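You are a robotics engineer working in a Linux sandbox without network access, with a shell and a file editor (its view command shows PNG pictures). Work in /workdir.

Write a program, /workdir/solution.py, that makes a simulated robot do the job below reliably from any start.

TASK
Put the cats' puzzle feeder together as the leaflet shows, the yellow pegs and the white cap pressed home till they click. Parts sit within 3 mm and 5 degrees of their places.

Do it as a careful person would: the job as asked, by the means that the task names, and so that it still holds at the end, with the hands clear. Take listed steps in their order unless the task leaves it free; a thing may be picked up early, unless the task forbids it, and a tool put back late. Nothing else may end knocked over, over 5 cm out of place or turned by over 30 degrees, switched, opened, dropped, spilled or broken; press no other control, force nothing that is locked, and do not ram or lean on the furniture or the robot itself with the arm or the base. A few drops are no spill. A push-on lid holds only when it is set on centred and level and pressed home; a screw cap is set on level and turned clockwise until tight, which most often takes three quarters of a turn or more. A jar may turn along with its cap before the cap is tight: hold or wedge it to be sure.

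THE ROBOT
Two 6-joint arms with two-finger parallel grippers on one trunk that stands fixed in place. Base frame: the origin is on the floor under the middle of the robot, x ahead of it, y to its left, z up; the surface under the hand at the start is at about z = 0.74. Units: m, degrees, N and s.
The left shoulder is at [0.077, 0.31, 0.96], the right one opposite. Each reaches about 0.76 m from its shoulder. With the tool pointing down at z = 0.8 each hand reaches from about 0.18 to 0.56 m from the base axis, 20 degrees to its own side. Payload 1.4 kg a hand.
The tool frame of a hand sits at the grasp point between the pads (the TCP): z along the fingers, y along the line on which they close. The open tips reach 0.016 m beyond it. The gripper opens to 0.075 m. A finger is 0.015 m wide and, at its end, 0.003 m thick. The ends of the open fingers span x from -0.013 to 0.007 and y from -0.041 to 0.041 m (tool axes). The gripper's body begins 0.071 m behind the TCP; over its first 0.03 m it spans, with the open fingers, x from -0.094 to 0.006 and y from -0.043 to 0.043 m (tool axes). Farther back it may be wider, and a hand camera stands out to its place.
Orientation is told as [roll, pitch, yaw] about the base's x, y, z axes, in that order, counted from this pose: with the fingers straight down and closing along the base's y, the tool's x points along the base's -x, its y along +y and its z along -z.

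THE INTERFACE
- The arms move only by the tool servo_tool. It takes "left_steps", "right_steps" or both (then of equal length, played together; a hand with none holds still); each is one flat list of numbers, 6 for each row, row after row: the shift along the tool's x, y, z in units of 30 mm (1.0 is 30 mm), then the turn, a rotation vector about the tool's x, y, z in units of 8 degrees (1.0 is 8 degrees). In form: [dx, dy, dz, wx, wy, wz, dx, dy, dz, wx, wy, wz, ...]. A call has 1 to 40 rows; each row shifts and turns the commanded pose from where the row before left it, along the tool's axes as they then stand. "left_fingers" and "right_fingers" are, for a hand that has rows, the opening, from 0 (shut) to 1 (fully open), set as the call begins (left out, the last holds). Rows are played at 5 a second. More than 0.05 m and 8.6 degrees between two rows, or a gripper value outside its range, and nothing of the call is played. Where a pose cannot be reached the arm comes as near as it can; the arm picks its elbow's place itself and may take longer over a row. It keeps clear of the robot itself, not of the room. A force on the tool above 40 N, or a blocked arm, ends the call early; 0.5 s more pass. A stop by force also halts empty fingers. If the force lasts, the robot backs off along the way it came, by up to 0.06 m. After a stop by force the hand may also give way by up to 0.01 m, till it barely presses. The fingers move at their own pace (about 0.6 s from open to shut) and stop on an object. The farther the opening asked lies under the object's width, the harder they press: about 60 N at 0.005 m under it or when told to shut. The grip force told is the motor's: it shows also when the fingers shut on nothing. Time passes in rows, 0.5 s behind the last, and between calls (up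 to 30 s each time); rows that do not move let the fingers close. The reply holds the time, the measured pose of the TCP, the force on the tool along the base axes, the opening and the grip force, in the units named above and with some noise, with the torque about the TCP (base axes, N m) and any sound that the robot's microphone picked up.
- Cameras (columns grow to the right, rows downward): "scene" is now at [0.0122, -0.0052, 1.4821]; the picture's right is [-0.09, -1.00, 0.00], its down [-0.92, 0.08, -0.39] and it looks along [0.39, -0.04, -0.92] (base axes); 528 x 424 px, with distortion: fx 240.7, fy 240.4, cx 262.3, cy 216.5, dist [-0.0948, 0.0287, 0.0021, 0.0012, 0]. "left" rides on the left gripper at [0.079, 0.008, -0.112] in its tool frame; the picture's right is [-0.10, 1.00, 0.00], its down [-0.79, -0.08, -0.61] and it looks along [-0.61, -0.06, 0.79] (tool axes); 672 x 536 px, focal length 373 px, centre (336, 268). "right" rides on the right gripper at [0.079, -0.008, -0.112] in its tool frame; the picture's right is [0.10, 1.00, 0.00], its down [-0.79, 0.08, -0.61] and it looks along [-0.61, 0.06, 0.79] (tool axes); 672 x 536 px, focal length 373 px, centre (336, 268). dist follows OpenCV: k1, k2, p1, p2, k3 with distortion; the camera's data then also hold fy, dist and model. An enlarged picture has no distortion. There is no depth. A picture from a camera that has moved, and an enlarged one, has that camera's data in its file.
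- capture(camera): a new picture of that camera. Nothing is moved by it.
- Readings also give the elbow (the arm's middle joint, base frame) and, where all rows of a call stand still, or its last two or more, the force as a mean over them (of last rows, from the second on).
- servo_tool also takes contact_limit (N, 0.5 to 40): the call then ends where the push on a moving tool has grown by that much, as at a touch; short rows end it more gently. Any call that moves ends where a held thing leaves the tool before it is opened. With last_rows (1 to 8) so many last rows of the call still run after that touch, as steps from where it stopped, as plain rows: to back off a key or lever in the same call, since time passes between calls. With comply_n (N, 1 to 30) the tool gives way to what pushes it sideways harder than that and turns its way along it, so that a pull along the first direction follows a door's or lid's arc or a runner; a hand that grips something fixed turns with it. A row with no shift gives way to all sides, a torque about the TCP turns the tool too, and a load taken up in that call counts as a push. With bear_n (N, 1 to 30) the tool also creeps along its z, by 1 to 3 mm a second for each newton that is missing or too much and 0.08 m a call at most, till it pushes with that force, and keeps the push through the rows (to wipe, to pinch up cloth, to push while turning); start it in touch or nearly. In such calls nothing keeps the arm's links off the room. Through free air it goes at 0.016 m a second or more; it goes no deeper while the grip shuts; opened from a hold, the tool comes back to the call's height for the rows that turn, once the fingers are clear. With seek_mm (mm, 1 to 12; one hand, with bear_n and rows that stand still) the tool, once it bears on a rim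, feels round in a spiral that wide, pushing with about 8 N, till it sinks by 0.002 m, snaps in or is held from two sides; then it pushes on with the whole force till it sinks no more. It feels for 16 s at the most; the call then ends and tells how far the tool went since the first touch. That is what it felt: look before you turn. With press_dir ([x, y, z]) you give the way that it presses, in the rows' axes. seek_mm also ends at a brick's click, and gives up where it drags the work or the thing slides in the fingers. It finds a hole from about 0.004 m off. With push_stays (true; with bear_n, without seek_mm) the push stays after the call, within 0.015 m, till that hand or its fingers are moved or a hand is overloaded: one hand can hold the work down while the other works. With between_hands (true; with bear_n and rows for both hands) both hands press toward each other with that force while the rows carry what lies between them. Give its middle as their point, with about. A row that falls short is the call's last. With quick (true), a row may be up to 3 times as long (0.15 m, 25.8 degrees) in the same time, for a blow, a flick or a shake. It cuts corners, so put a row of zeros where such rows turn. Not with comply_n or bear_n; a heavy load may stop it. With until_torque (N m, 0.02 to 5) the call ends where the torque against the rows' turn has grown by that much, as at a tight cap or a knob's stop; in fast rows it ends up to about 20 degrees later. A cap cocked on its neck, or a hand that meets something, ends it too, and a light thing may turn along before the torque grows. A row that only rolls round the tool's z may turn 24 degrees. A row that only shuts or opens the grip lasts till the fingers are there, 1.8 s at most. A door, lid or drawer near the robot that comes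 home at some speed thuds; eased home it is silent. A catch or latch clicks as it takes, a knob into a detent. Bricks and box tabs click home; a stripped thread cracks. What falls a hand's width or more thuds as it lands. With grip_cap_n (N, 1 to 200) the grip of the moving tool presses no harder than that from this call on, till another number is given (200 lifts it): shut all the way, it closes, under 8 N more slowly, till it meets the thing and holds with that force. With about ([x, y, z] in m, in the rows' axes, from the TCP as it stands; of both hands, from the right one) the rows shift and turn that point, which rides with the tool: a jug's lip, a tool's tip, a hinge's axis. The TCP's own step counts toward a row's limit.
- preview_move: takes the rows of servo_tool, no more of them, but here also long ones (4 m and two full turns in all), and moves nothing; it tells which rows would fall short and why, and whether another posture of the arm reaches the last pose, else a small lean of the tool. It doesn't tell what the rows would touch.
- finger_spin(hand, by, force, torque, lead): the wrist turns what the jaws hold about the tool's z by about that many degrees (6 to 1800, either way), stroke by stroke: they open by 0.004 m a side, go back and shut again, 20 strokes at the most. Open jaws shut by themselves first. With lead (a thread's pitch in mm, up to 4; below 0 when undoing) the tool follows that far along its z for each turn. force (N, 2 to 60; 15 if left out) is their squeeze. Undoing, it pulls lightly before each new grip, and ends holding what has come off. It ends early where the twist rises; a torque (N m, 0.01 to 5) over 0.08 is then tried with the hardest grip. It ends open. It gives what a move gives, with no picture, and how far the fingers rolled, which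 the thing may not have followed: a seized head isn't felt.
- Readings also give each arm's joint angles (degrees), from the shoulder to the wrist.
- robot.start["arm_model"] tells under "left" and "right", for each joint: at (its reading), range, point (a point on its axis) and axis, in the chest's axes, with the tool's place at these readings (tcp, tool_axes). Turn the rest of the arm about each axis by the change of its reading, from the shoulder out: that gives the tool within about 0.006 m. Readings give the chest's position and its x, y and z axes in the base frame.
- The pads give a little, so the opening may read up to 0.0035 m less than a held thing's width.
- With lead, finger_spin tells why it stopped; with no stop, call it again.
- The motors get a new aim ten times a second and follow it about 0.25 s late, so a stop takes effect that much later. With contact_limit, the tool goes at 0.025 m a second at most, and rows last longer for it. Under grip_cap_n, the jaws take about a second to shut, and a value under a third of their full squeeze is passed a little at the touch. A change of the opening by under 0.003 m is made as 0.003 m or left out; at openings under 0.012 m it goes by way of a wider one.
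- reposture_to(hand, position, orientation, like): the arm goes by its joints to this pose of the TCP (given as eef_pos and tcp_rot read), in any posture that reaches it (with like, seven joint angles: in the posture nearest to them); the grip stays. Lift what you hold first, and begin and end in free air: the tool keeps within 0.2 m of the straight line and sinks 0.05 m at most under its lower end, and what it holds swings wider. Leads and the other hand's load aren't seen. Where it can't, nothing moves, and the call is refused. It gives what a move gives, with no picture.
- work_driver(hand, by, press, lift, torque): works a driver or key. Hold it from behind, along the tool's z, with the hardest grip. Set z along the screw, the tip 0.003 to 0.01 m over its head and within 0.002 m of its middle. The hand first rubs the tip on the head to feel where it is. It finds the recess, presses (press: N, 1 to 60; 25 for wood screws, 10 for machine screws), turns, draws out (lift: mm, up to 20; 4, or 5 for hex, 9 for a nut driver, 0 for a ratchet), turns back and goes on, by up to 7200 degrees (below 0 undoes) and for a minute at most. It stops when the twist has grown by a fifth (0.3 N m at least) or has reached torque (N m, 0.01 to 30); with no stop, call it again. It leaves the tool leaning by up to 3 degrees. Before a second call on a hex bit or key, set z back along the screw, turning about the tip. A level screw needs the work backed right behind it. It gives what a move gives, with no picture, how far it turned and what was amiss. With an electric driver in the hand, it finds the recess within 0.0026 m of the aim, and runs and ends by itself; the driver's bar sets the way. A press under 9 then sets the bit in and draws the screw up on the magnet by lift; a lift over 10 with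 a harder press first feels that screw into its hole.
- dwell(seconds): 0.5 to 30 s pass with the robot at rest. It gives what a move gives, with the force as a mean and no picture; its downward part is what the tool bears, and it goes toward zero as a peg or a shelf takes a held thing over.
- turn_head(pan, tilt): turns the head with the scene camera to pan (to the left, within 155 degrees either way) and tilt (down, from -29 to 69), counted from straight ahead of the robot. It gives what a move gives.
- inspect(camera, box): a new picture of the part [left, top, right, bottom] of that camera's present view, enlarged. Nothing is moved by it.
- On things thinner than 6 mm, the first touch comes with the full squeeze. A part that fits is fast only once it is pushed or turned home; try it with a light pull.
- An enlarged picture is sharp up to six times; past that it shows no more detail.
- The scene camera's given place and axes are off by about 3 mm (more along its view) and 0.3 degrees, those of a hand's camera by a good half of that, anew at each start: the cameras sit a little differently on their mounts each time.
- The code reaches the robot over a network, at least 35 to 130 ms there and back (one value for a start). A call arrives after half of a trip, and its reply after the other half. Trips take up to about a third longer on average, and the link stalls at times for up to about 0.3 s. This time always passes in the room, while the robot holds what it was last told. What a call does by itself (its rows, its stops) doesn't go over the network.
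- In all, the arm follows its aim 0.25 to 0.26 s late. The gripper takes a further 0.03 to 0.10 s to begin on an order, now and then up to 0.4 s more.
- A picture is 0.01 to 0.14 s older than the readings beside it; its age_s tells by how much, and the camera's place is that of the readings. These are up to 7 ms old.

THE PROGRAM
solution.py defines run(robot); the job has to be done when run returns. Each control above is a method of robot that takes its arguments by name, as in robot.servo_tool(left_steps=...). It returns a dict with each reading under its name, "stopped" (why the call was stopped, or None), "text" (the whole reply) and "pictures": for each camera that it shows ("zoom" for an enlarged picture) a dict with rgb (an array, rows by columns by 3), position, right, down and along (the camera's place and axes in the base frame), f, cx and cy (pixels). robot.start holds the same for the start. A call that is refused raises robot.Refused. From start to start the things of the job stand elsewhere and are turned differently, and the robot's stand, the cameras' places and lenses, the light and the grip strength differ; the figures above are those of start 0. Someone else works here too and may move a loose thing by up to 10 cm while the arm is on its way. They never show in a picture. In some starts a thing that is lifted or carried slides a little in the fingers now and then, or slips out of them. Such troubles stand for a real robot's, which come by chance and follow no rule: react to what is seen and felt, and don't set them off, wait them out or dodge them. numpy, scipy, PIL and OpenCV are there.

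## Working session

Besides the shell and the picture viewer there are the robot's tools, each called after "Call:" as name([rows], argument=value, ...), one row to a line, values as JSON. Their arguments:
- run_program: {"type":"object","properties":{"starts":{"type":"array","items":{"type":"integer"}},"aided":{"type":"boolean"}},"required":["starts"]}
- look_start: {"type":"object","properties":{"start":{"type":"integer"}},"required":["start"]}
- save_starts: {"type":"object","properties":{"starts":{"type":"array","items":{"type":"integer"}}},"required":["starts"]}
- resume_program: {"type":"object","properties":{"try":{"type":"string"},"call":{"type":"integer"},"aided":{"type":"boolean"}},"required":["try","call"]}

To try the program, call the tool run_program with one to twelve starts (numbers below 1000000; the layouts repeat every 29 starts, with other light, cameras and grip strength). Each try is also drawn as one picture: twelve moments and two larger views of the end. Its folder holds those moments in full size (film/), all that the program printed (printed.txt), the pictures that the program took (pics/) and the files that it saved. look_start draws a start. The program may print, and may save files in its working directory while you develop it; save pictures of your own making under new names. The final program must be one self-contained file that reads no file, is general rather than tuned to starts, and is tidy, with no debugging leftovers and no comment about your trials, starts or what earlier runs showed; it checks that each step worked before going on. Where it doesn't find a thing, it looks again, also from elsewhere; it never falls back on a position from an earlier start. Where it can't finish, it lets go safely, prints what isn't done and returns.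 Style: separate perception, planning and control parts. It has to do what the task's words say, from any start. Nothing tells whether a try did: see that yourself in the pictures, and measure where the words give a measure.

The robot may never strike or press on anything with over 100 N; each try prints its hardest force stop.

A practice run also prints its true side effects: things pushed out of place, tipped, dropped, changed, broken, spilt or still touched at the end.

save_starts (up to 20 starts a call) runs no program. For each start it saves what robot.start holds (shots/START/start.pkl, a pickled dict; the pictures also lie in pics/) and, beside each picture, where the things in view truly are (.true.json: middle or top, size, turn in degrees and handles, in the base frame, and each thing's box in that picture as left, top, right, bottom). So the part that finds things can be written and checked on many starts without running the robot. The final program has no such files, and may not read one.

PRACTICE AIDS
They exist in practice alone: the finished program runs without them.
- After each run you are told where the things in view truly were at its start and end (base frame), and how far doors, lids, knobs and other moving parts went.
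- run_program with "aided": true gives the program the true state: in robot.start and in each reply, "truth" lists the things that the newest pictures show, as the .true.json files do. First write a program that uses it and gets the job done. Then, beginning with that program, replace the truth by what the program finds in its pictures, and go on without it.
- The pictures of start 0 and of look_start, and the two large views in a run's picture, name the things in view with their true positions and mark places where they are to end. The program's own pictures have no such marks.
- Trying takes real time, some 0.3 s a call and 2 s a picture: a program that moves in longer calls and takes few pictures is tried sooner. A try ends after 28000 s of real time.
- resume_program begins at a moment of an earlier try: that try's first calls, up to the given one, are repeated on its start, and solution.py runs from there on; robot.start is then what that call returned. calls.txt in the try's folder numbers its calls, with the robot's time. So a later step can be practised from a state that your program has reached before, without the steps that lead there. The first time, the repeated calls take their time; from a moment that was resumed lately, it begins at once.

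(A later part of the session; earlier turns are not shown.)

```bash
cd /workdir; cat dev/bench.py; wc src/*.py
```

```text
def _class(p):
    roll=np.degrees(np.arcsin(abs(p.tool[2,1]))); sk=angle_between(p.tool[:3,1],(p.part.pose@p.grip.tool)[:3,1])
    return ('end' if p.grip.width>.05 else 'tail' if p.grip.width<.01 else 'roll' if roll>22 else 'across')+('S' if sk>25 else 's' if sk>8 else '')
def _bench(robot):
    job=Job(robot); job.prepare(); arm=job.arms['right']
    def attempt(pick,back=True):
        tag=f"{_class(pick)} {pick.merit:.1f} {_desc('right',pick.tool)} w{pick.grip.width*1000:.0f}+{(pick.opening-pick.grip.width)*1000:.0f} sc{pick.scoop*1000:.0f}"
        log('TRY',tag)
        try:
            o=grasp(arm,pick,job.scene)
            if o is not None: raise Setback('otherwise')
            at=arm.tool; b=arm.held.pose; arm.rise(.045); arm.check_held(1.5)
            log('RESULT ok',tag,'held',_tw(b,arm.held.pose),arm.held.score)
            if back:
                arm.go(raised(at,.004),.01); arm.press(2,3); arm.ease(); arm.let_go(); arm.rise(.05,way_in(arm.tool))
            return True
        except Setback as e:
            log('RESULT FAIL',tag,e); arm.held=None; arm.let_go(); arm.rise(.05,way_in(arm.tool))
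    tun=job.scene.parts(TUNNEL)
    if tun and reach_to('right',tun[0].position)>.5:
        pl=Planner(job.scene,tun[0],SEATS[6],job.models); pick=max([p for s in (0,-18,18) for p in pl.picks('right',s)],key=by_merit,default=None)
        if pick and attempt(replace(pick,part=pick.part),False):
            job.scene.loose.remove(tun[0]); mv=pl.put_down('right',arm.held,arm.width) or pl.put_down('right',arm.held,arm.width,True); put_down(arm,mv,pl.relief)
        job.park('right'); job.look_round()
    far=[p.position for p in job.scene.parts(PEG) if reach_to('right',p.position)>.57]
    for pos in far:
        done=set()
        for k in range(4):
            part=min(job.scene.parts(PEG),key=lambda p:np.linalg.norm(p.position-pos)); log('PEG',part.position,'moved',part.position-pos); pos=part.position
            pl=Planner(job.scene,part,SEATS[7],job.models); best={}
            for p in sorted([p for s in (0,-18,18,-35,35) for p in pl.picks('right',s)],key=by_merit): best[_class(p)]=p
            c=[p for n,p in best.items() if n not in done and p.merit>-3.5 and 'tail' not in n]
            if not c: break
            pick=max(c,key=lambda p:p.merit+1.0*('roll' in _class(p))+.8*('end' in _class(p))); done.add(_class(pick)); attempt(pick)
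            job.park('right'); job.look_round()
_run=_bench
   121    468   3833 src/a_geometry.py
    91    652   4503 src/b_robot.py
   176   1075   7902 src/c_things.py
   327   1933  16004 src/d_vision.py
   444   2954  23643 src/e_finding.py
   203   1359  11069 src/f_hands.py
   579   3787  31365 src/g_planning.py
   623   2950  28813 src/h_control.py
  2564  15178 127132 total
```

```bash
cd /workdir && sed -n 1,200p runs/025_start12/log.txt | sed -n '/^93 /,$p' | cut -c1-260 | head -50; ls runs/025_start12/film runs/025_start7/film; ls runs/025_start7 | grep -v '^L' 
```

```text
runs/025_start12/film:
00_0s.png
01_10s.png
02_25s.png
03_39s.png
04_52s.png
05_68s.png
06_73s.png
07_95s.png
08_108s.png
09_131s.png
10_140s.png
11_159s.png

runs/025_start7/film:
00_0s.png
01_11s.png
02_41s.png
03_59s.png
04_75s.png
05_104s.png
06_135s.png
07_168s.png
08_200s.png
09_248s.png
10_296s.png
11_338s.png
calls.txt
film
film.png
log.txt
pics
printed.txt
solution.py
```

```bash
cd /workdir && cat src/g_planning.py
```

```text
# ======================================================================================================================
# Planning: room to move
# ======================================================================================================================

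TIP_POINTS = surface_points(finger_pieces(1, 0, FINGER[:3]), 0.0035)
SHANK_POINTS = surface_points(finger_pieces(1, 0, FINGER[2:]), 0.008)
BODY_POINTS = surface_points([PALM] + WRIST_AND_CAMERA, 0.014)
HULL_POINTS = surface_points(hand_pieces(OPEN) + WRIST_AND_CAMERA, 0.035)
AXLE_POINTS = surface_points([AXLE_PIECE], 0.003)
LENS = np.array([0.079, 0, -0.112])
RELEASE = 0.016  # by how much the fingers open to let go
NO_WAY = -1000.0  # the merit of what can't be done; what is easy has a merit near zero


def paired(points, width):
    """Points of one finger, for both fingers at that opening."""
    one = points + width / 2 * Y
    return np.vstack([one, one * (1, -1, 1)])


def hand_points(width):
    return np.vstack([paired(TIP_POINTS, width), paired(SHANK_POINTS, width), BODY_POINTS])


def backed(tool, distance):
    return shifted(tool, -distance * tool[..., :3, 2])


def way_in(tool):
    """The direction from which the fingers come down on both sides of a part: up, as far as their planes allow."""
    return unit(Z - tool[..., 2:3, 1] * tool[..., :3, 1])


class Relief:
    """A map of how high the things on the table reach."""
    LOW, GRAIN, SHAPE = np.array([-0.2, -0.9]), 0.002, (600, 900)

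    def __init__(self, boxes, clouds):
        heights = np.full(self.SHAPE, TABLE, np.float32)
        for box in sorted(boxes, key=lambda b: b[:, 2].max()):
            cv2.fillConvexPoly(heights, cv2.convexHull(np.int32(np.stack(self.cells(box)[::-1], 1))), box[:, 2].max())
        for cloud in clouds:
            np.maximum.at(heights, self.cells(cloud), cloud[:, 2])
        self.maps = {0: cv2.morphologyEx(heights, cv2.MORPH_CLOSE, np.ones((3, 3)))}

    @classmethod
    def of(cls, scene, without=None):
        parts = [seat.within(scene.board) for seat in scene.seated] + [p for p in scene.loose if p is not without]
        return cls(scene.supports() + scene.walls, [apply(scene.board, AXLE_POINTS)] + [p.skin() for p in parts])

    def cells(self, points):
        return tuple(np.clip(np.rint((points[..., k] - self.LOW[k]) / self.GRAIN), 0, self.SHAPE[k] - 1).astype(int)
                     for k in (0, 1))

    def above(self, points, margin=0):
        """How high each point is above the highest thing within the margin round it."""
        if margin not in self.maps:
            self.maps[margin] = cv2.dilate(self.maps[0], np.ones([2 * round(margin / self.GRAIN) + 1] * 2))
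        return points[..., 2] - self.maps[margin][self.cells(points)]

    def room(self, tools, points, margin=0):
        """For each pose of a tool, the least height of its points."""
        return self.above(apply(tools, points), margin).min(-1)

    def body_room(self, tools, width):
        """The room to spare under a hand, its fingertips left out."""
        return np.minimum(self.room(tools, paired(SHANK_POINTS, width), 0.004) - 0.002,
                          self.room(tools, BODY_POINTS, 0.008) - 0.003)


def room_merit(room, plenty):
    return np.where(room > 0, -0.8 * ramp(room, plenty, 0) ** 2, NO_WAY)


def trunk_room(read):
    """How far a hand stays clear of the robot's plate and of the pillars under its shoulders, for read poses."""
    x, y, z = np.moveaxis(apply(read, HULL_POINTS), -1, 0)
    plate = np.maximum(np.maximum(x - 0.166, np.abs(y) - 0.448), z - 0.854)
    pillars = np.maximum(np.hypot(x, np.abs(y) - 0.3) - 0.1, z - 1.0)
    return np.minimum(plate, pillars).min(-1)


def posture_merit(model, tools, lift=0.05, load=0.3):
    """Rates tool poses by the reach to spare, there and higher up, and by the wrist's lever for a push downward."""
    read = model.read(tools, 1)
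    q, margin = solve_arm(read, model.side)
    margin = np.minimum(margin, solve_arm(raised(read, lift), model.side)[1] + 2)
    lever = np.linalg.norm((arm_frames(q, model.side)[0][..., 3, :] - read[..., :3, 3])[..., :2], axis=-1)
    merit = (-ramp(margin, 13, 2) ** 2 - 0.6 * ramp(q[..., 2], STEADY_ELBOW + 10, STEADY_ELBOW - 12) ** 2
             - load * (lever / 0.11) ** 2 - 0.15 * (q[..., 5] / 90) ** 2)
    return np.where(margin > 2, merit + room_merit(trunk_room(read) - 0.008, 0.025), NO_WAY)


def attainable(q):
    """Joint angles brought within their ranges."""
    low = np.maximum(JOINT_RANGE[:, 0], np.where(np.arange(6) == 2, STRAIGHT_ELBOW, -np.inf))
    return np.clip(q, low, JOINT_RANGE[:, 1])


def joint_way(side, start, goal):
    """Poses on the way from one read pose to another on which the joints turn evenly."""
    first, last = (attainable(solve_arm(end, side)[0]) for end in (start, goal))
    for count in itertools.count(2):
        poses = forward(np.linspace(first, last, count), side)
        distance, angle = gap(poses[:-1], poses[1:])
        if distance.max() < 0.035 and angle.max() < 7.5:
            return poses


def clear_level(model, start, goal, relief, points):
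    """The lowest height of the TCP at which a hand's points pass from over one pose to over another."""
    for level in np.arange(min(start[2, 3], goal[2, 3]), 1.05, 0.012):
        way = joint_way(model.side, *[model.read(raised(end, max(level - end[2, 3], 0)), 2) for end in (start, goal)])
        trunk = trunk_room(way)
        if relief.room(model.true(way), points, 0.02).min() > 0.022 and trunk.min() >= min(0.005, *trunk[[0, -1]]):
            break
    return level


def facing(side, point, tilt, spin):
    """A tool's axes, tilted forward from straight down toward a point and spun about the fingers."""
    return rot(Z, heading(point - shoulder(side))) @ rot(Y, -np.asarray(tilt)) @ rot(Z, spin) @ DOWN


def vantage(model, relief, point, distance, spin=0, least_tilt=0):
    """A pose from which the hand's camera sees a point at about that distance beyond the fingers; or None."""
    tools = backed(pose(facing(model.side, point, np.arange(least_tilt, 50, 5), spin), point), distance)
    fit = (posture_merit(model, tools, 0.03, 0) > -0.5) & (relief.room(tools, hand_points(OPEN), 0.02) > 0.035)
    return tools[np.argmax(fit)] if fit.any() else None


# ======================================================================================================================
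# Planning: grips
# ======================================================================================================================

GRIP = np.dtype([("tool", float, (4, 4)), ("width", float), ("bite", float), ("merit", float), ("family", "U60"),
                 ("seats", bool), ("gives", bool)])
ALL_ROUND = range(0, 360, 15)


def grips_at(point, width, bites, closing=Y, spins=ALL_ROUND, period=15, step=10, merit=0.0, seats=False, gives=False):
    """The grips at a point of a part (in millimetres), from all round the line on which the fingers close.

    A bite is how far beyond the TCP that point lies. The grips of a family differ only by the part's symmetry.
    seats and gives tell whether they leave the part free to be seated, or to be taken by the other hand.
    """
    records = []
    for bite, pitch in itertools.product(bites, range(-180, 180, step)):
        tool = backed(pose(turn_onto(Y, closing) @ rot(Y, -pitch) @ DOWN, np.array(point) / 1000), bite / 1000)
        records += [(turned @ tool, width / 1000, bite / 1000, merit - 0.08 * (bite - bites[0]),
                     str((*np.int32([*point, *closing * 9]).tolist(), bite, pitch, spin % period)),
                     seats and abs(pitch) <= 30, gives) for spin, turned in zip(spins, pose(rot(Z, spins)))]
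    return records


def tunnel_grips():
    turned = dict(spins=(0, 180), period=180)
    records = []
    for y in (-14, 0, 14):
        records += grips_at((0, y, -3), 53, [8], X, merit=-0.02 * abs(y), seats=True, gives=y != 0, **turned)
    for x, z in ((0, 25), (-23, 8), (23, 8)):
        records += grips_at((x, 0, z), 56, [8], merit=-0.5, seats=x == 0, **turned)
    for y, sign in itertools.product((-1, 1), repeat=2):
        for spoke in rot(Y, range(0, -181, -30)) @ X:  # on the wall
            records += grips_at(25 * spoke + (0, 21 * y, 2.5), 3.3, [10], sign * spoke, merit=-0.5, gives=True, **turned)
        for spoke in rot(Y, (-36, -144)) @ X:  # from the arch to the opposite foot
            records += grips_at((0, 17 * y, 2.5) - 3.3 * spoke, 59.5, [6], sign * spoke, merit=-0.7, **turned)
    return records


def grip_table(records):
    return np.array(records, GRIP).view(np.recarray)


GRIPS = {
    CUP: grip_table(grips_at((0, 0, 8), 46, [8], seats=True)),
    LID: grip_table(grips_at((0, 0, 7), 15, [9], seats=True) + grips_at((0, 0, -6), 48, [10], merit=-0.8, gives=True)),
    TUNNEL: grip_table(tunnel_grips()),
    PEG: grip_table(grips_at((0, 0, 17), 15, [10, 13], seats=True)
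                    + grips_at((0, 0, 6), 15.5, [10, 13], step=5, merit=-0.1)
                    + grips_at((0, 0, -9), 16, [10, 13], step=5, gives=True)
                    + grips_at((0, 0, -3), 16, [10, 13], merit=-0.15, gives=True)
                    + grips_at((0, 0, -25), 9, [10, 12], merit=-1.2, gives=True)
                    + [grip for end in (Z, -Z) for grip in grips_at((0, 0, 0), 58, [11], end, [0], step=5, merit=-0.5)]),
    SPINNER: grip_table(grips_at((0, 0, 9), 22, [8, 11], period=90, seats=True)
                        + grips_at((28, 0, -5), 4, [10], spins=range(0, 360, 90), period=90, merit=-0.5, gives=True)),
    CAP: grip_table(grips_at((0, 0, 4), 18, [11, 13], seats=True) + grips_at((0, 0, 0), 18, [9, 12], merit=-0.1)
                    + grips_at((0, 0, -3), 18, [9, 12], merit=-0.1)),
}
SKINS = {kind: KDTree(kind.skin) for kind in KINDS}

# How a part may be set down: what points up in its frame, by how much that may be off, and the turnovers still due.
RESTS = {CUP: [(Z, 20, 0), (X, 20, 1)], LID: [(Z, 35, 0)], TUNNEL: [(rot(X, -23) @ Z, 17, 0), (Y, 15, 1)],
         PEG: [(X, 35, 0)], SPINNER: [(Z, 35, 0), (X, 25, 1)], CAP: [(Z, 24, 0), (X, 24, 1)]}


def levelled(part):
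    """A part's pose; a round one is spun so that its y is level."""
    if part.kind.period:
        return part.pose
    return pose(rot(Z, heading(part.pose[:3, 2])) @ rot(Y, part.tilt), part.position)


def touches(kind, tools, points):
    """Whether a hand's points meet a part, for each pose of the tool in the part's frame."""
    return np.isfinite(SKINS[kind].query(apply(tools, points), distance_upper_bound=0.0026)[0]).any(-1)


def rest_merit(kind, rotations):
    """Rates the orientations in which a part might be let go on the table."""
    x, y, z = np.abs(rotations[..., 2, 0]), np.abs(rotations[..., 2, 1]), rotations[..., 2, 2]
    up = np.stack([x, y, z] if kind is TUNNEL else [np.hypot(x, y), 0 * z, z], -1)
    offs = [(angle_between(up, rest) / tolerance, due) for rest, tolerance, due in RESTS[kind]]
    return np.max([np.where(off < 1, -0.7 * off ** 2 - 3 * due, NO_WAY) for off, due in offs], 0)


def gripped(part, tool, grip):
    """A part in the tool's frame, once the fingers have shut on it and brought it into line."""
    held = inverse(tool) @ part.pose
    bite = apply(held @ grip.tool, grip.bite * Z)
    held = turned_about(held, bite, turn_onto((held @ grip.tool)[:3, 1], Y))
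    return Part(part.kind, shifted(held, -bite[1] * Y), shaded=True)


def motion_onto(part, other):
    """The motion that takes a part to another's place with the least turn that its symmetry allows."""
    rotation = turn_onto(part.pose[:3, 2], other.pose[:3, 2])
    if part.kind.period:
        turns = other.pose[:3, :3] @ rot(Z, range(0, 360, part.kind.period)) @ part.pose[:3, :3].T
        rotation = max(turns, key=np.trace)
    return pose(rotation, other.position - rotation @ part.position)


def landing_miss(foot, entry, eye):
    """How far beside its entry a part's foot stands, going by the line of sight on which it was seen."""
    return (foot + (foot - eye) * (entry[2] - foot[2]) / (foot[2] - eye[2])) - entry


# ======================================================================================================================
# Planning: how a part gets to its seat
# ======================================================================================================================

@dataclass(eq=False)
class Move:
    """A pose for one hand's tool."""
    merit: float = NO_WAY
    side: str = None
    tool: np.ndarray = None

    def __bool__(self):
        return bool(self.merit > NO_WAY / 2)


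@dataclass(eq=False)
class Pick(Move):
    """Taking a part: with which grip, how far the fingers are open before, and how far they scoop it along y."""
    part: Part = None
    grip: np.record = None
    opening: float = OPEN
    scoop: float = 0.0


class Seating(Move):
    """The pose in which the held part is seated."""


class PutDown(Move):
    """The pose in which the held part is let go on the table."""


@dataclass(eq=False)
class Handover(Move):
    """The pose in which the held part is offered, and how the other hand takes it."""
    taking: Pick = None


def best_of(sort, side, merits, tools):
    return sort(merits.max(), side, tools[np.argmax(merits)]) if len(merits) else sort()


def by_merit(move):
    return move.merit


def other_side(side):
    return "left" if side == "right" else "right"


class Planner:
    """Plans the way of one loose part to one seat: directly, through the other hand, or by way of the table."""
    PUT_DOWN_COST = 2.5
    MEETINGS = [(x, 0, z) for x in (0.30, 0.37) for z in (0.86, 0.90)]

    def __init__(self, scene, part, seat, models):
        self.scene, self.part, self.kind, self.models = scene, part, part.kind, models
        self.seat, self.relief = seat.within(scene.board), Relief.of(scene, part)
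        self.handover_cost = 1.0 if self.kind is PEG else 3.5
        self.seating_merits = {}

    def finger_gap(self, tools, widths, sign):
        """How far from the part one finger finds room; under zero where it has to scoop the part aside.

        A finger that would open downward slides along what the part lies on instead.
        """
        outward, up = sign * tools[:, :3, 1], way_in(tools)
        sliding = outward - np.minimum(outward[:, 2:], 0) / up[:, 2:] * up
        shut = shifted(tools, widths[:, None] / 2 * outward)
        free = [self.relief.room(shifted(shut, out * sliding), TIP_POINTS * (1, sign, 1)) > 0.0003
                for out in np.arange(-5, 19) / 1000]
        return (np.cumprod(free, 0).sum(0) - 6) / 1000

    def picks(self, side, skew):
        """The best way to pick the part up for each family of grips, with the fingers that far askew."""
        part = replace(self.part, pose=levelled(self.part))
        grips, tools = GRIPS[self.kind], part.pose @ GRIPS[self.kind].tool
        keep = (np.abs(tools[:, 2, 1]) < 0.55) & (tools[:, 2, 2] < -0.45)
        grips, tools = grips[keep], tools[keep]
< truncated lines 318-337 >
...it = merits[k] + room_merit(self.relief.body_room(centred[k], openings[k]), 0.015)
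            way = inverse(part.pose) @ shifted(tools[k], np.outer([0, 0.008, 0.016, 0.03], way_in(tools[k])))
            if (merit > best.get(grips.family[k], Move()).merit + 1e-6 and merit > NO_WAY / 2
                    and not touches(self.kind, way, hand_points(grips.width[k] + 0.009 + abs(skew) / 3000)).any()):
                best[grips.family[k]] = Pick(merit, side, centred[k], part, grips[k], openings[k], scoops[k])
        return list(best.values())

    def pressing_merit(self, side, tools):
        """The soft arm presses a part home by aiming well below it, and that pose has to be open to it, too."""
        if not self.kind.clicks:
            return 0.0
        return np.maximum(posture_merit(self.models[side], raised(tools, -0.07), 0, 0), -1.2)

    def pick_to_press(self):
        """The pick with which a part that stands in its seat is best pressed home."""
        picks = [pick for side in SIDE for pick in self.picks(side, 0) if pick.grip.seats]
        return max(picks, default=Pick(), key=lambda pick: pick.merit + self.pressing_merit(pick.side, pick.tool)
                   + posture_merit(self.models[pick.side], pick.tool, load=0.9))

    def seating(self, side, held, width):
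        """How a hand seats the part that it holds (given in the tool's frame)."""
        tools = self.seat.pose @ pose(rot(Z, range(0, 360, self.kind.period or 10))) @ inverse(held.pose)
        merits = posture_merit(self.models[side], tools, self.kind.depth + 0.04, 0.9 if self.kind.clicks else 0.4)
        tools, merits = tools[merits > NO_WAY / 2], merits[merits > NO_WAY / 2]
        merits += self.pressing_merit(side, tools)
        tips = np.vstack([paired(TIP_POINTS, width), paired(TIP_POINTS, width + RELEASE)])
        merits += room_merit(self.relief.room(tools, tips, 0.002) - 0.002 * self.kind.clicks, 0.003)
        merits += room_merit(self.relief.body_room(tools, width + RELEASE), 0.015)
        entry = self.seat.entry
        sights = entry + np.linspace(0.15, 0.7, 20)[:, None] * (apply(tools, LENS) - entry)[:, None]
        merits -= 0.6 * (self.relief.above(sights, 0.004).min(-1, initial=1) < 0)
        return best_of(Seating, side, merits - NO_WAY ** 2 * (angle_between(held.pose[:3, 2], -Z) > 42), tools)

    def seating_merit(self, side, grip):
        if (side, grip.family) not in self.seating_merits:
            seating = self.seating(side, Part(self.kind, inverse(grip.tool)), grip.width) if grip.seats else Move()
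            self.seating_merits[side, grip.family] = seating.merit
        return self.seating_merits[side, grip.family]

    def seating_grips(self, side):
        """The grips with which a hand seats the part well; their merit is that of seating it."""
        grips = GRIPS[self.kind][GRIPS[self.kind].seats].copy()
        grips.merit += [self.seating_merit(side, grip) for grip in grips]
        return grips[grips.merit > max(grips.merit.max() - 0.25, NO_WAY / 2)]

    def handover(self, side, held, width):
        """How a hand passes the part that it holds to the other hand."""
        taker = other_side(side)
        grips = self.seating_grips(taker)
        giver = KDTree(np.vstack([hand_points(width), hand_points(width + RELEASE)]))
        takings = []
        for grip in grips:
            tool, points = held.pose @ grip.tool, hand_points(grip.width + RELEASE)
            space = giver.query(apply(backed(tool, np.array([[0], [0.03]])), points), distance_upper_bound=0.012)[0].min()
            if space > 0.005 and not touches(self.kind, grip.tool, hand_points(grip.width + 0.009)):
                takings.append(Pick(grip.merit - 0.8 * ramp(space, 0.012, 0.005), taker, tool, held, grip,
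                                    min(grip.width + RELEASE, OPEN)))
        tilt, spin, lean = np.array(list(itertools.product(range(-15, 76, 15), range(-105, 106, 15), range(0, 76, 15)))).T
        offers = np.concatenate([pose(rot(X, -lean * SIDE[side]) @ facing(side, np.array(point), tilt, spin), point)
                                 for point in self.MEETINGS]) @ pose(position=-held.position)
        merits = self.meeting_merit(side, offers, width)
        offers, merits = offers[merits > NO_WAY / 2], merits[merits > NO_WAY / 2]
        best = Handover()
        for taking in sorted(takings, key=by_merit, reverse=True)[:24]:
            totals = merits + taking.merit - self.handover_cost
            hopeful = totals > best.merit
            totals[hopeful] += self.meeting_merit(taker, offers[hopeful] @ taking.tool, taking.opening)
            if totals.max(initial=NO_WAY) > max(best.merit, NO_WAY / 2):
                best = Handover(totals.max(), side, offers[np.argmax(totals)], taking)
        return best

    def meeting_merit(self, side, tools, width):
        """Rates a hand's poses for a handover: within easy reach, low, and with its wrist on its own side."""
        margin = np.minimum(solve_arm(tools, side)[1], solve_arm(backed(tools, 0.06), side)[1])
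        outward = apply(tools, (-0.04, 0, -0.17))[:, 1] * SIDE[side]
        merits = np.where((margin > 9) & (outward > 0.04) & (tools[:, 2, 2] < 0), 0.0, NO_WAY)
        fit = merits == 0
        merits[fit] = (room_merit(self.relief.room(tools[fit], hand_points(width)[::7], 0.02) - 0.02, 0.02)
                       - 0.5 * ramp(margin[fit], 25, 9) ** 2 - 0.3 * ramp(outward[fit], 0.12, 0.04)
                       - 2 * (tools[fit, 2, 3] - 0.85) + room_merit(trunk_room(tools[fit]) - 0.02, 0.02))
        return merits

    def free_spots(self, side):
        """Clear places on the table, and how well they suit the hand that is to pick the part up again."""
        server = max(SIDE, key=lambda s: self.seating_grips(s).merit.max(initial=NO_WAY))
        fetcher = other_side(server) if self.kind is PEG else server
        spots = np.array(list(itertools.product(np.arange(0.27, 0.55, 0.025), np.arange(-0.5, 0.51, 0.025), [TABLE])))
        inland = [cv2.pointPolygonTest(np.float32(self.scene.table[:, :2]), spot[:2], True) for spot in spots.tolist()]
        merits = (-4 * np.abs(reach_to(fetcher, spots) - 0.33) - 8 * np.maximum(reach_to(side, spots) - 0.45, 0)
                  - 0.5 * ramp(np.array(inland), 0.13, 0.07) - 0.4 * (self.relief.above(spots, 0.08) < -0.002))
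        merits[(np.array(inland) < 0.06) | (self.relief.above(spots, round(self.kind.radius + 0.02, 2)) < -0.002)] = NO_WAY
        best = np.argsort(-merits)[:6]
        return spots[best], merits[best]

    def put_down(self, side, held, width, anyhow=False):
        """How a hand sets the part down where, and turned so that, it is easier to take; or just somehow."""
        yaw, tilt, roll = np.array(list(itertools.product(ALL_ROUND, range(-35, 51, 5), (-15, 0, 15)))).T
        turns = pose(rot(Z, yaw) @ rot(Y, -tilt) @ rot(X, roll) @ DOWN)
        rests = rest_merit(self.kind, turns @ held.pose) - np.abs(roll) / 50 - self.PUT_DOWN_COST
        if anyhow:
            rests[(roll == 0) & (tilt % 15 == 0)] = 0
        turns, rests = turns[rests > NO_WAY / 2], rests[rests > NO_WAY / 2]
        feet = apply(turns, held.position)
        feet[:, 2] = apply(turns, held.skin())[..., 2].min(-1, initial=1)
        spots, spot_merits = self.free_spots(side)
        tools = shifted(turns, spots[:, None] - feet).reshape(-1, 4, 4)
        merits = np.add.outer(spot_merits, rests).ravel() + posture_merit(self.models[side], tools, load=0.1)
        tools, merits = tools[merits > NO_WAY / 2], merits[merits > NO_WAY / 2]
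        merits += room_merit(self.relief.room(tools, paired(TIP_POINTS, width + RELEASE)) + 0.001, 0.002)
        merits += room_merit(self.relief.body_room(tools, width + RELEASE), 0.012)
        return best_of(PutDown, side, merits, tools)

    def onward(self, side, held, width):
        """The best next move with the part in a hand."""
        best = self.seating(side, held, width)
        if best.merit < -self.handover_cost and self.kind not in (CUP, CAP):
            best = max(best, self.handover(side, held, width), key=by_merit)
        if best.merit < -self.PUT_DOWN_COST:
            best = max(best, self.put_down(side, held, width), key=by_merit)
        return best


def reach_to(side, points):
    return np.linalg.norm((points - shoulder(side))[..., :2], axis=-1)


def choose_pick(planners, failed):
    """The planner and the pick that promise the best way to the seat; picks like those that failed count less.

    A pick's merit counts twice, since one that fails may push the part out of reach.
    """
    best, best_merit = (None, Pick()), NO_WAY / 2
    for skews in ([0], [-18, 18], [-35, 35]):
        options = [(planner, pick) for planner in planners for side in SIDE for skew in skews
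                   for pick in planner.picks(side, skew)]
        for (_, pick), tool in itertools.product(options, failed):
            distance, angle = gap(pick.tool, tool)
            pick.merit -= 0.8 * ramp(distance + angle / 1000, 0.06, 0.0)
        options.sort(key=lambda option: -option[1].merit)
        routes = [(Planner.seating, 0, [o for o in options if o[1].grip.seats]),
                  (Planner.handover, planners[0].handover_cost, [o for o in options if o[1].grip.gives][:10]),
                  (Planner.put_down, Planner.PUT_DOWN_COST, options[:40])]
        for onward, cost, fitting in routes:
            for planner, pick in fitting:
                if 2 * pick.merit - cost > best_merit + 0.2:
                    held = Part(planner.kind, inverse(pick.grip.tool))
                    merit = 2 * pick.merit + onward(planner, pick.side, held, pick.grip.width).merit
                    if VERBOSE: print('   ', onward.__name__, pick.side, pick.grip.family, round(pick.merit, 2), round(merit, 2))  #dbg
                    if merit > best_merit:
                        best, best_merit = (planner, pick), merit
        if best_merit > -3 - max(skews) / 6:
            break
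    return best


# ======================================================================================================================
# Planning: the order of work, and drawing the board near
# ======================================================================================================================

# Which hand usually seats each kind, and how far from its shoulder it does so with ease.
SERVERS = {CUP: ("left", 0.54), LID: ("left", 0.54), TUNNEL: ("right", 0.50), PEG: ("left", 0.50),
           SPINNER: ("right", 0.51), CAP: ("right", 0.51)}

BOARD_DRAG = 0.125  # the radius at which the board's friction acts against turning


def next_seat(scene):
    """Of the seats that are due, one that a part stands in, or else the farthest; None once all is done."""
    return max(scene.due(), default=None, key=lambda seat: (
        scene.standing_in(seat) is not None, reach_to(SERVERS[seat.kind][0], seat.within(scene.board).position)))


def remoteness(boards, seated):
    """By how much the farthest empty seats lie beyond easy reach, for poses of the board."""
    beyond = [reach_to(SERVERS[seat.kind][0], apply(boards, seat.position)) - SERVERS[seat.kind][1]
              for seat in SEATS if seat not in seated]
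    return 0.015 * np.log(np.sum(np.exp(np.array(beyond) / 0.015), 0) / 2)


def board_handles(seated):
    """Where the board can be pinched: by the axle, or by the walls round empty wells.

    Gives the middle, the width, the ways in which the fingers can close, and how far they may be tilted.
    """
    handles = [((*AXLE, 0.046), 0.008, ALL_ROUND, 40)] if is_free(AXLE, seated) else []
    if all(is_free(well, seated) for well in WELLS):
        handles += [((x, 0.0893, 0.023), 0.0213, (0, 180), 20) for x, _ in WELLS]
        handles += [((x, 0.055, 0.023), width, (90, 270), 20)
                    for x, width in ((-0.1318, 0.0363), (-0.045, 0.0426), (0.045, 0.0426), (0.1318, 0.0363))]
    return handles


def trailed(board, handle, shifts, steps=12):
    """The board's poses while it is drawn along each shift by a handle that lets it swivel."""
    boards = [np.broadcast_to(board, (len(shifts), 4, 4))]
    for _ in range(steps):
        point = apply(boards[-1], handle)
        lever = (point - boards[-1][:, :3, 3]) * (1, 1, 0)
        swivel = np.cross(lever, shifts / steps) / (BOARD_DRAG ** 2 + np.sum(lever ** 2, -1, keepdims=True))
        boards.append(shifted(turned_about(boards[-1], point, turn(swivel)), shifts / steps))
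    return np.stack(boards, 1)


@dataclass(eq=False)
class Drag(Move):
    """Pinching the board, and the motions that draw it near."""
    width: float = 0.0
    motions: np.ndarray = None


def plan_drag(scene, models):
    """The drag that brings the empty seats best within reach without the board's meeting anything."""
    relief = Relief.of(scene)
    beside_board = [part.skin() for part in scene.loose if part.position[2] < TABLE + BOARD_TOP + 0.005
                    or np.any(np.abs(apply(inverse(scene.board), part.position)[:2]) > BOARD_HALF)]
    ground = Relief(scene.trays + scene.walls, beside_board)
    outline = surface_points([BOARD_PIECE * (1, 1, 0) + (0, 0, 1e-5) * (BOARD_PIECE > 0)], 0.012)
    outline = outline[np.any(np.abs(outline[:, :2]) > BOARD_HALF - 0.004, 1)]
    shifts = np.array(list(itertools.product(np.arange(-0.24, 0.061, 0.015), np.arange(-0.18, 0.181, 0.015), [0])))
    front = scene.table[:, 0].min()
    best = Drag()
    for middle, width, spins, steepest in board_handles(scene.seated):
        boards = trailed(scene.board, np.array(middle), shifts)
        swept = apply(boards[:, 2::2], outline)
        merits = (-25 * np.maximum(remoteness(boards[:, -1], scene.seated), -0.01) - np.linalg.norm(shifts, axis=1)
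                  - 0.5 * (ground.above(swept[:, -1], 0.026).min(-1) < -0.002))
        merits[(ground.above(swept, 0.008).min((1, 2)) < -0.002) | (swept[:, -1, :, 0].min(-1) < front + 0.02)] = NO_WAY
        chosen = np.argsort(-merits)[:40]
        motions, merits = boards[chosen] @ inverse(scene.board), merits[chosen]
        spin, tilt = np.array(list(itertools.product(spins, range(-20, steepest + 1, 10)))).T
        tools = scene.board @ backed(pose(rot(Z, spin) @ rot(Y, -tilt) @ DOWN, middle), 0.009)
        for side in SIDE:
            starts = (posture_merit(models[side], tools, load=0.15) - np.abs(tilt) / steepest * 0.3
                      + room_merit(relief.body_room(tools, width + RELEASE), 0.01))
            for k in np.argsort(-starts)[:min(6, np.sum(starts > NO_WAY / 2))]:
                ends = motions[:, -1] @ tools[k]
                totals = (merits + 0.4 * (starts[k] + posture_merit(models[side], ends, load=0.15))
                          + room_merit(ground.body_room(ends, width + RELEASE), 0.01))
                if totals.max() > max(best.merit, NO_WAY / 4):
                    best = Drag(totals.max(), side, tools[k], width, motions[np.argmax(totals)])
    return best
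```

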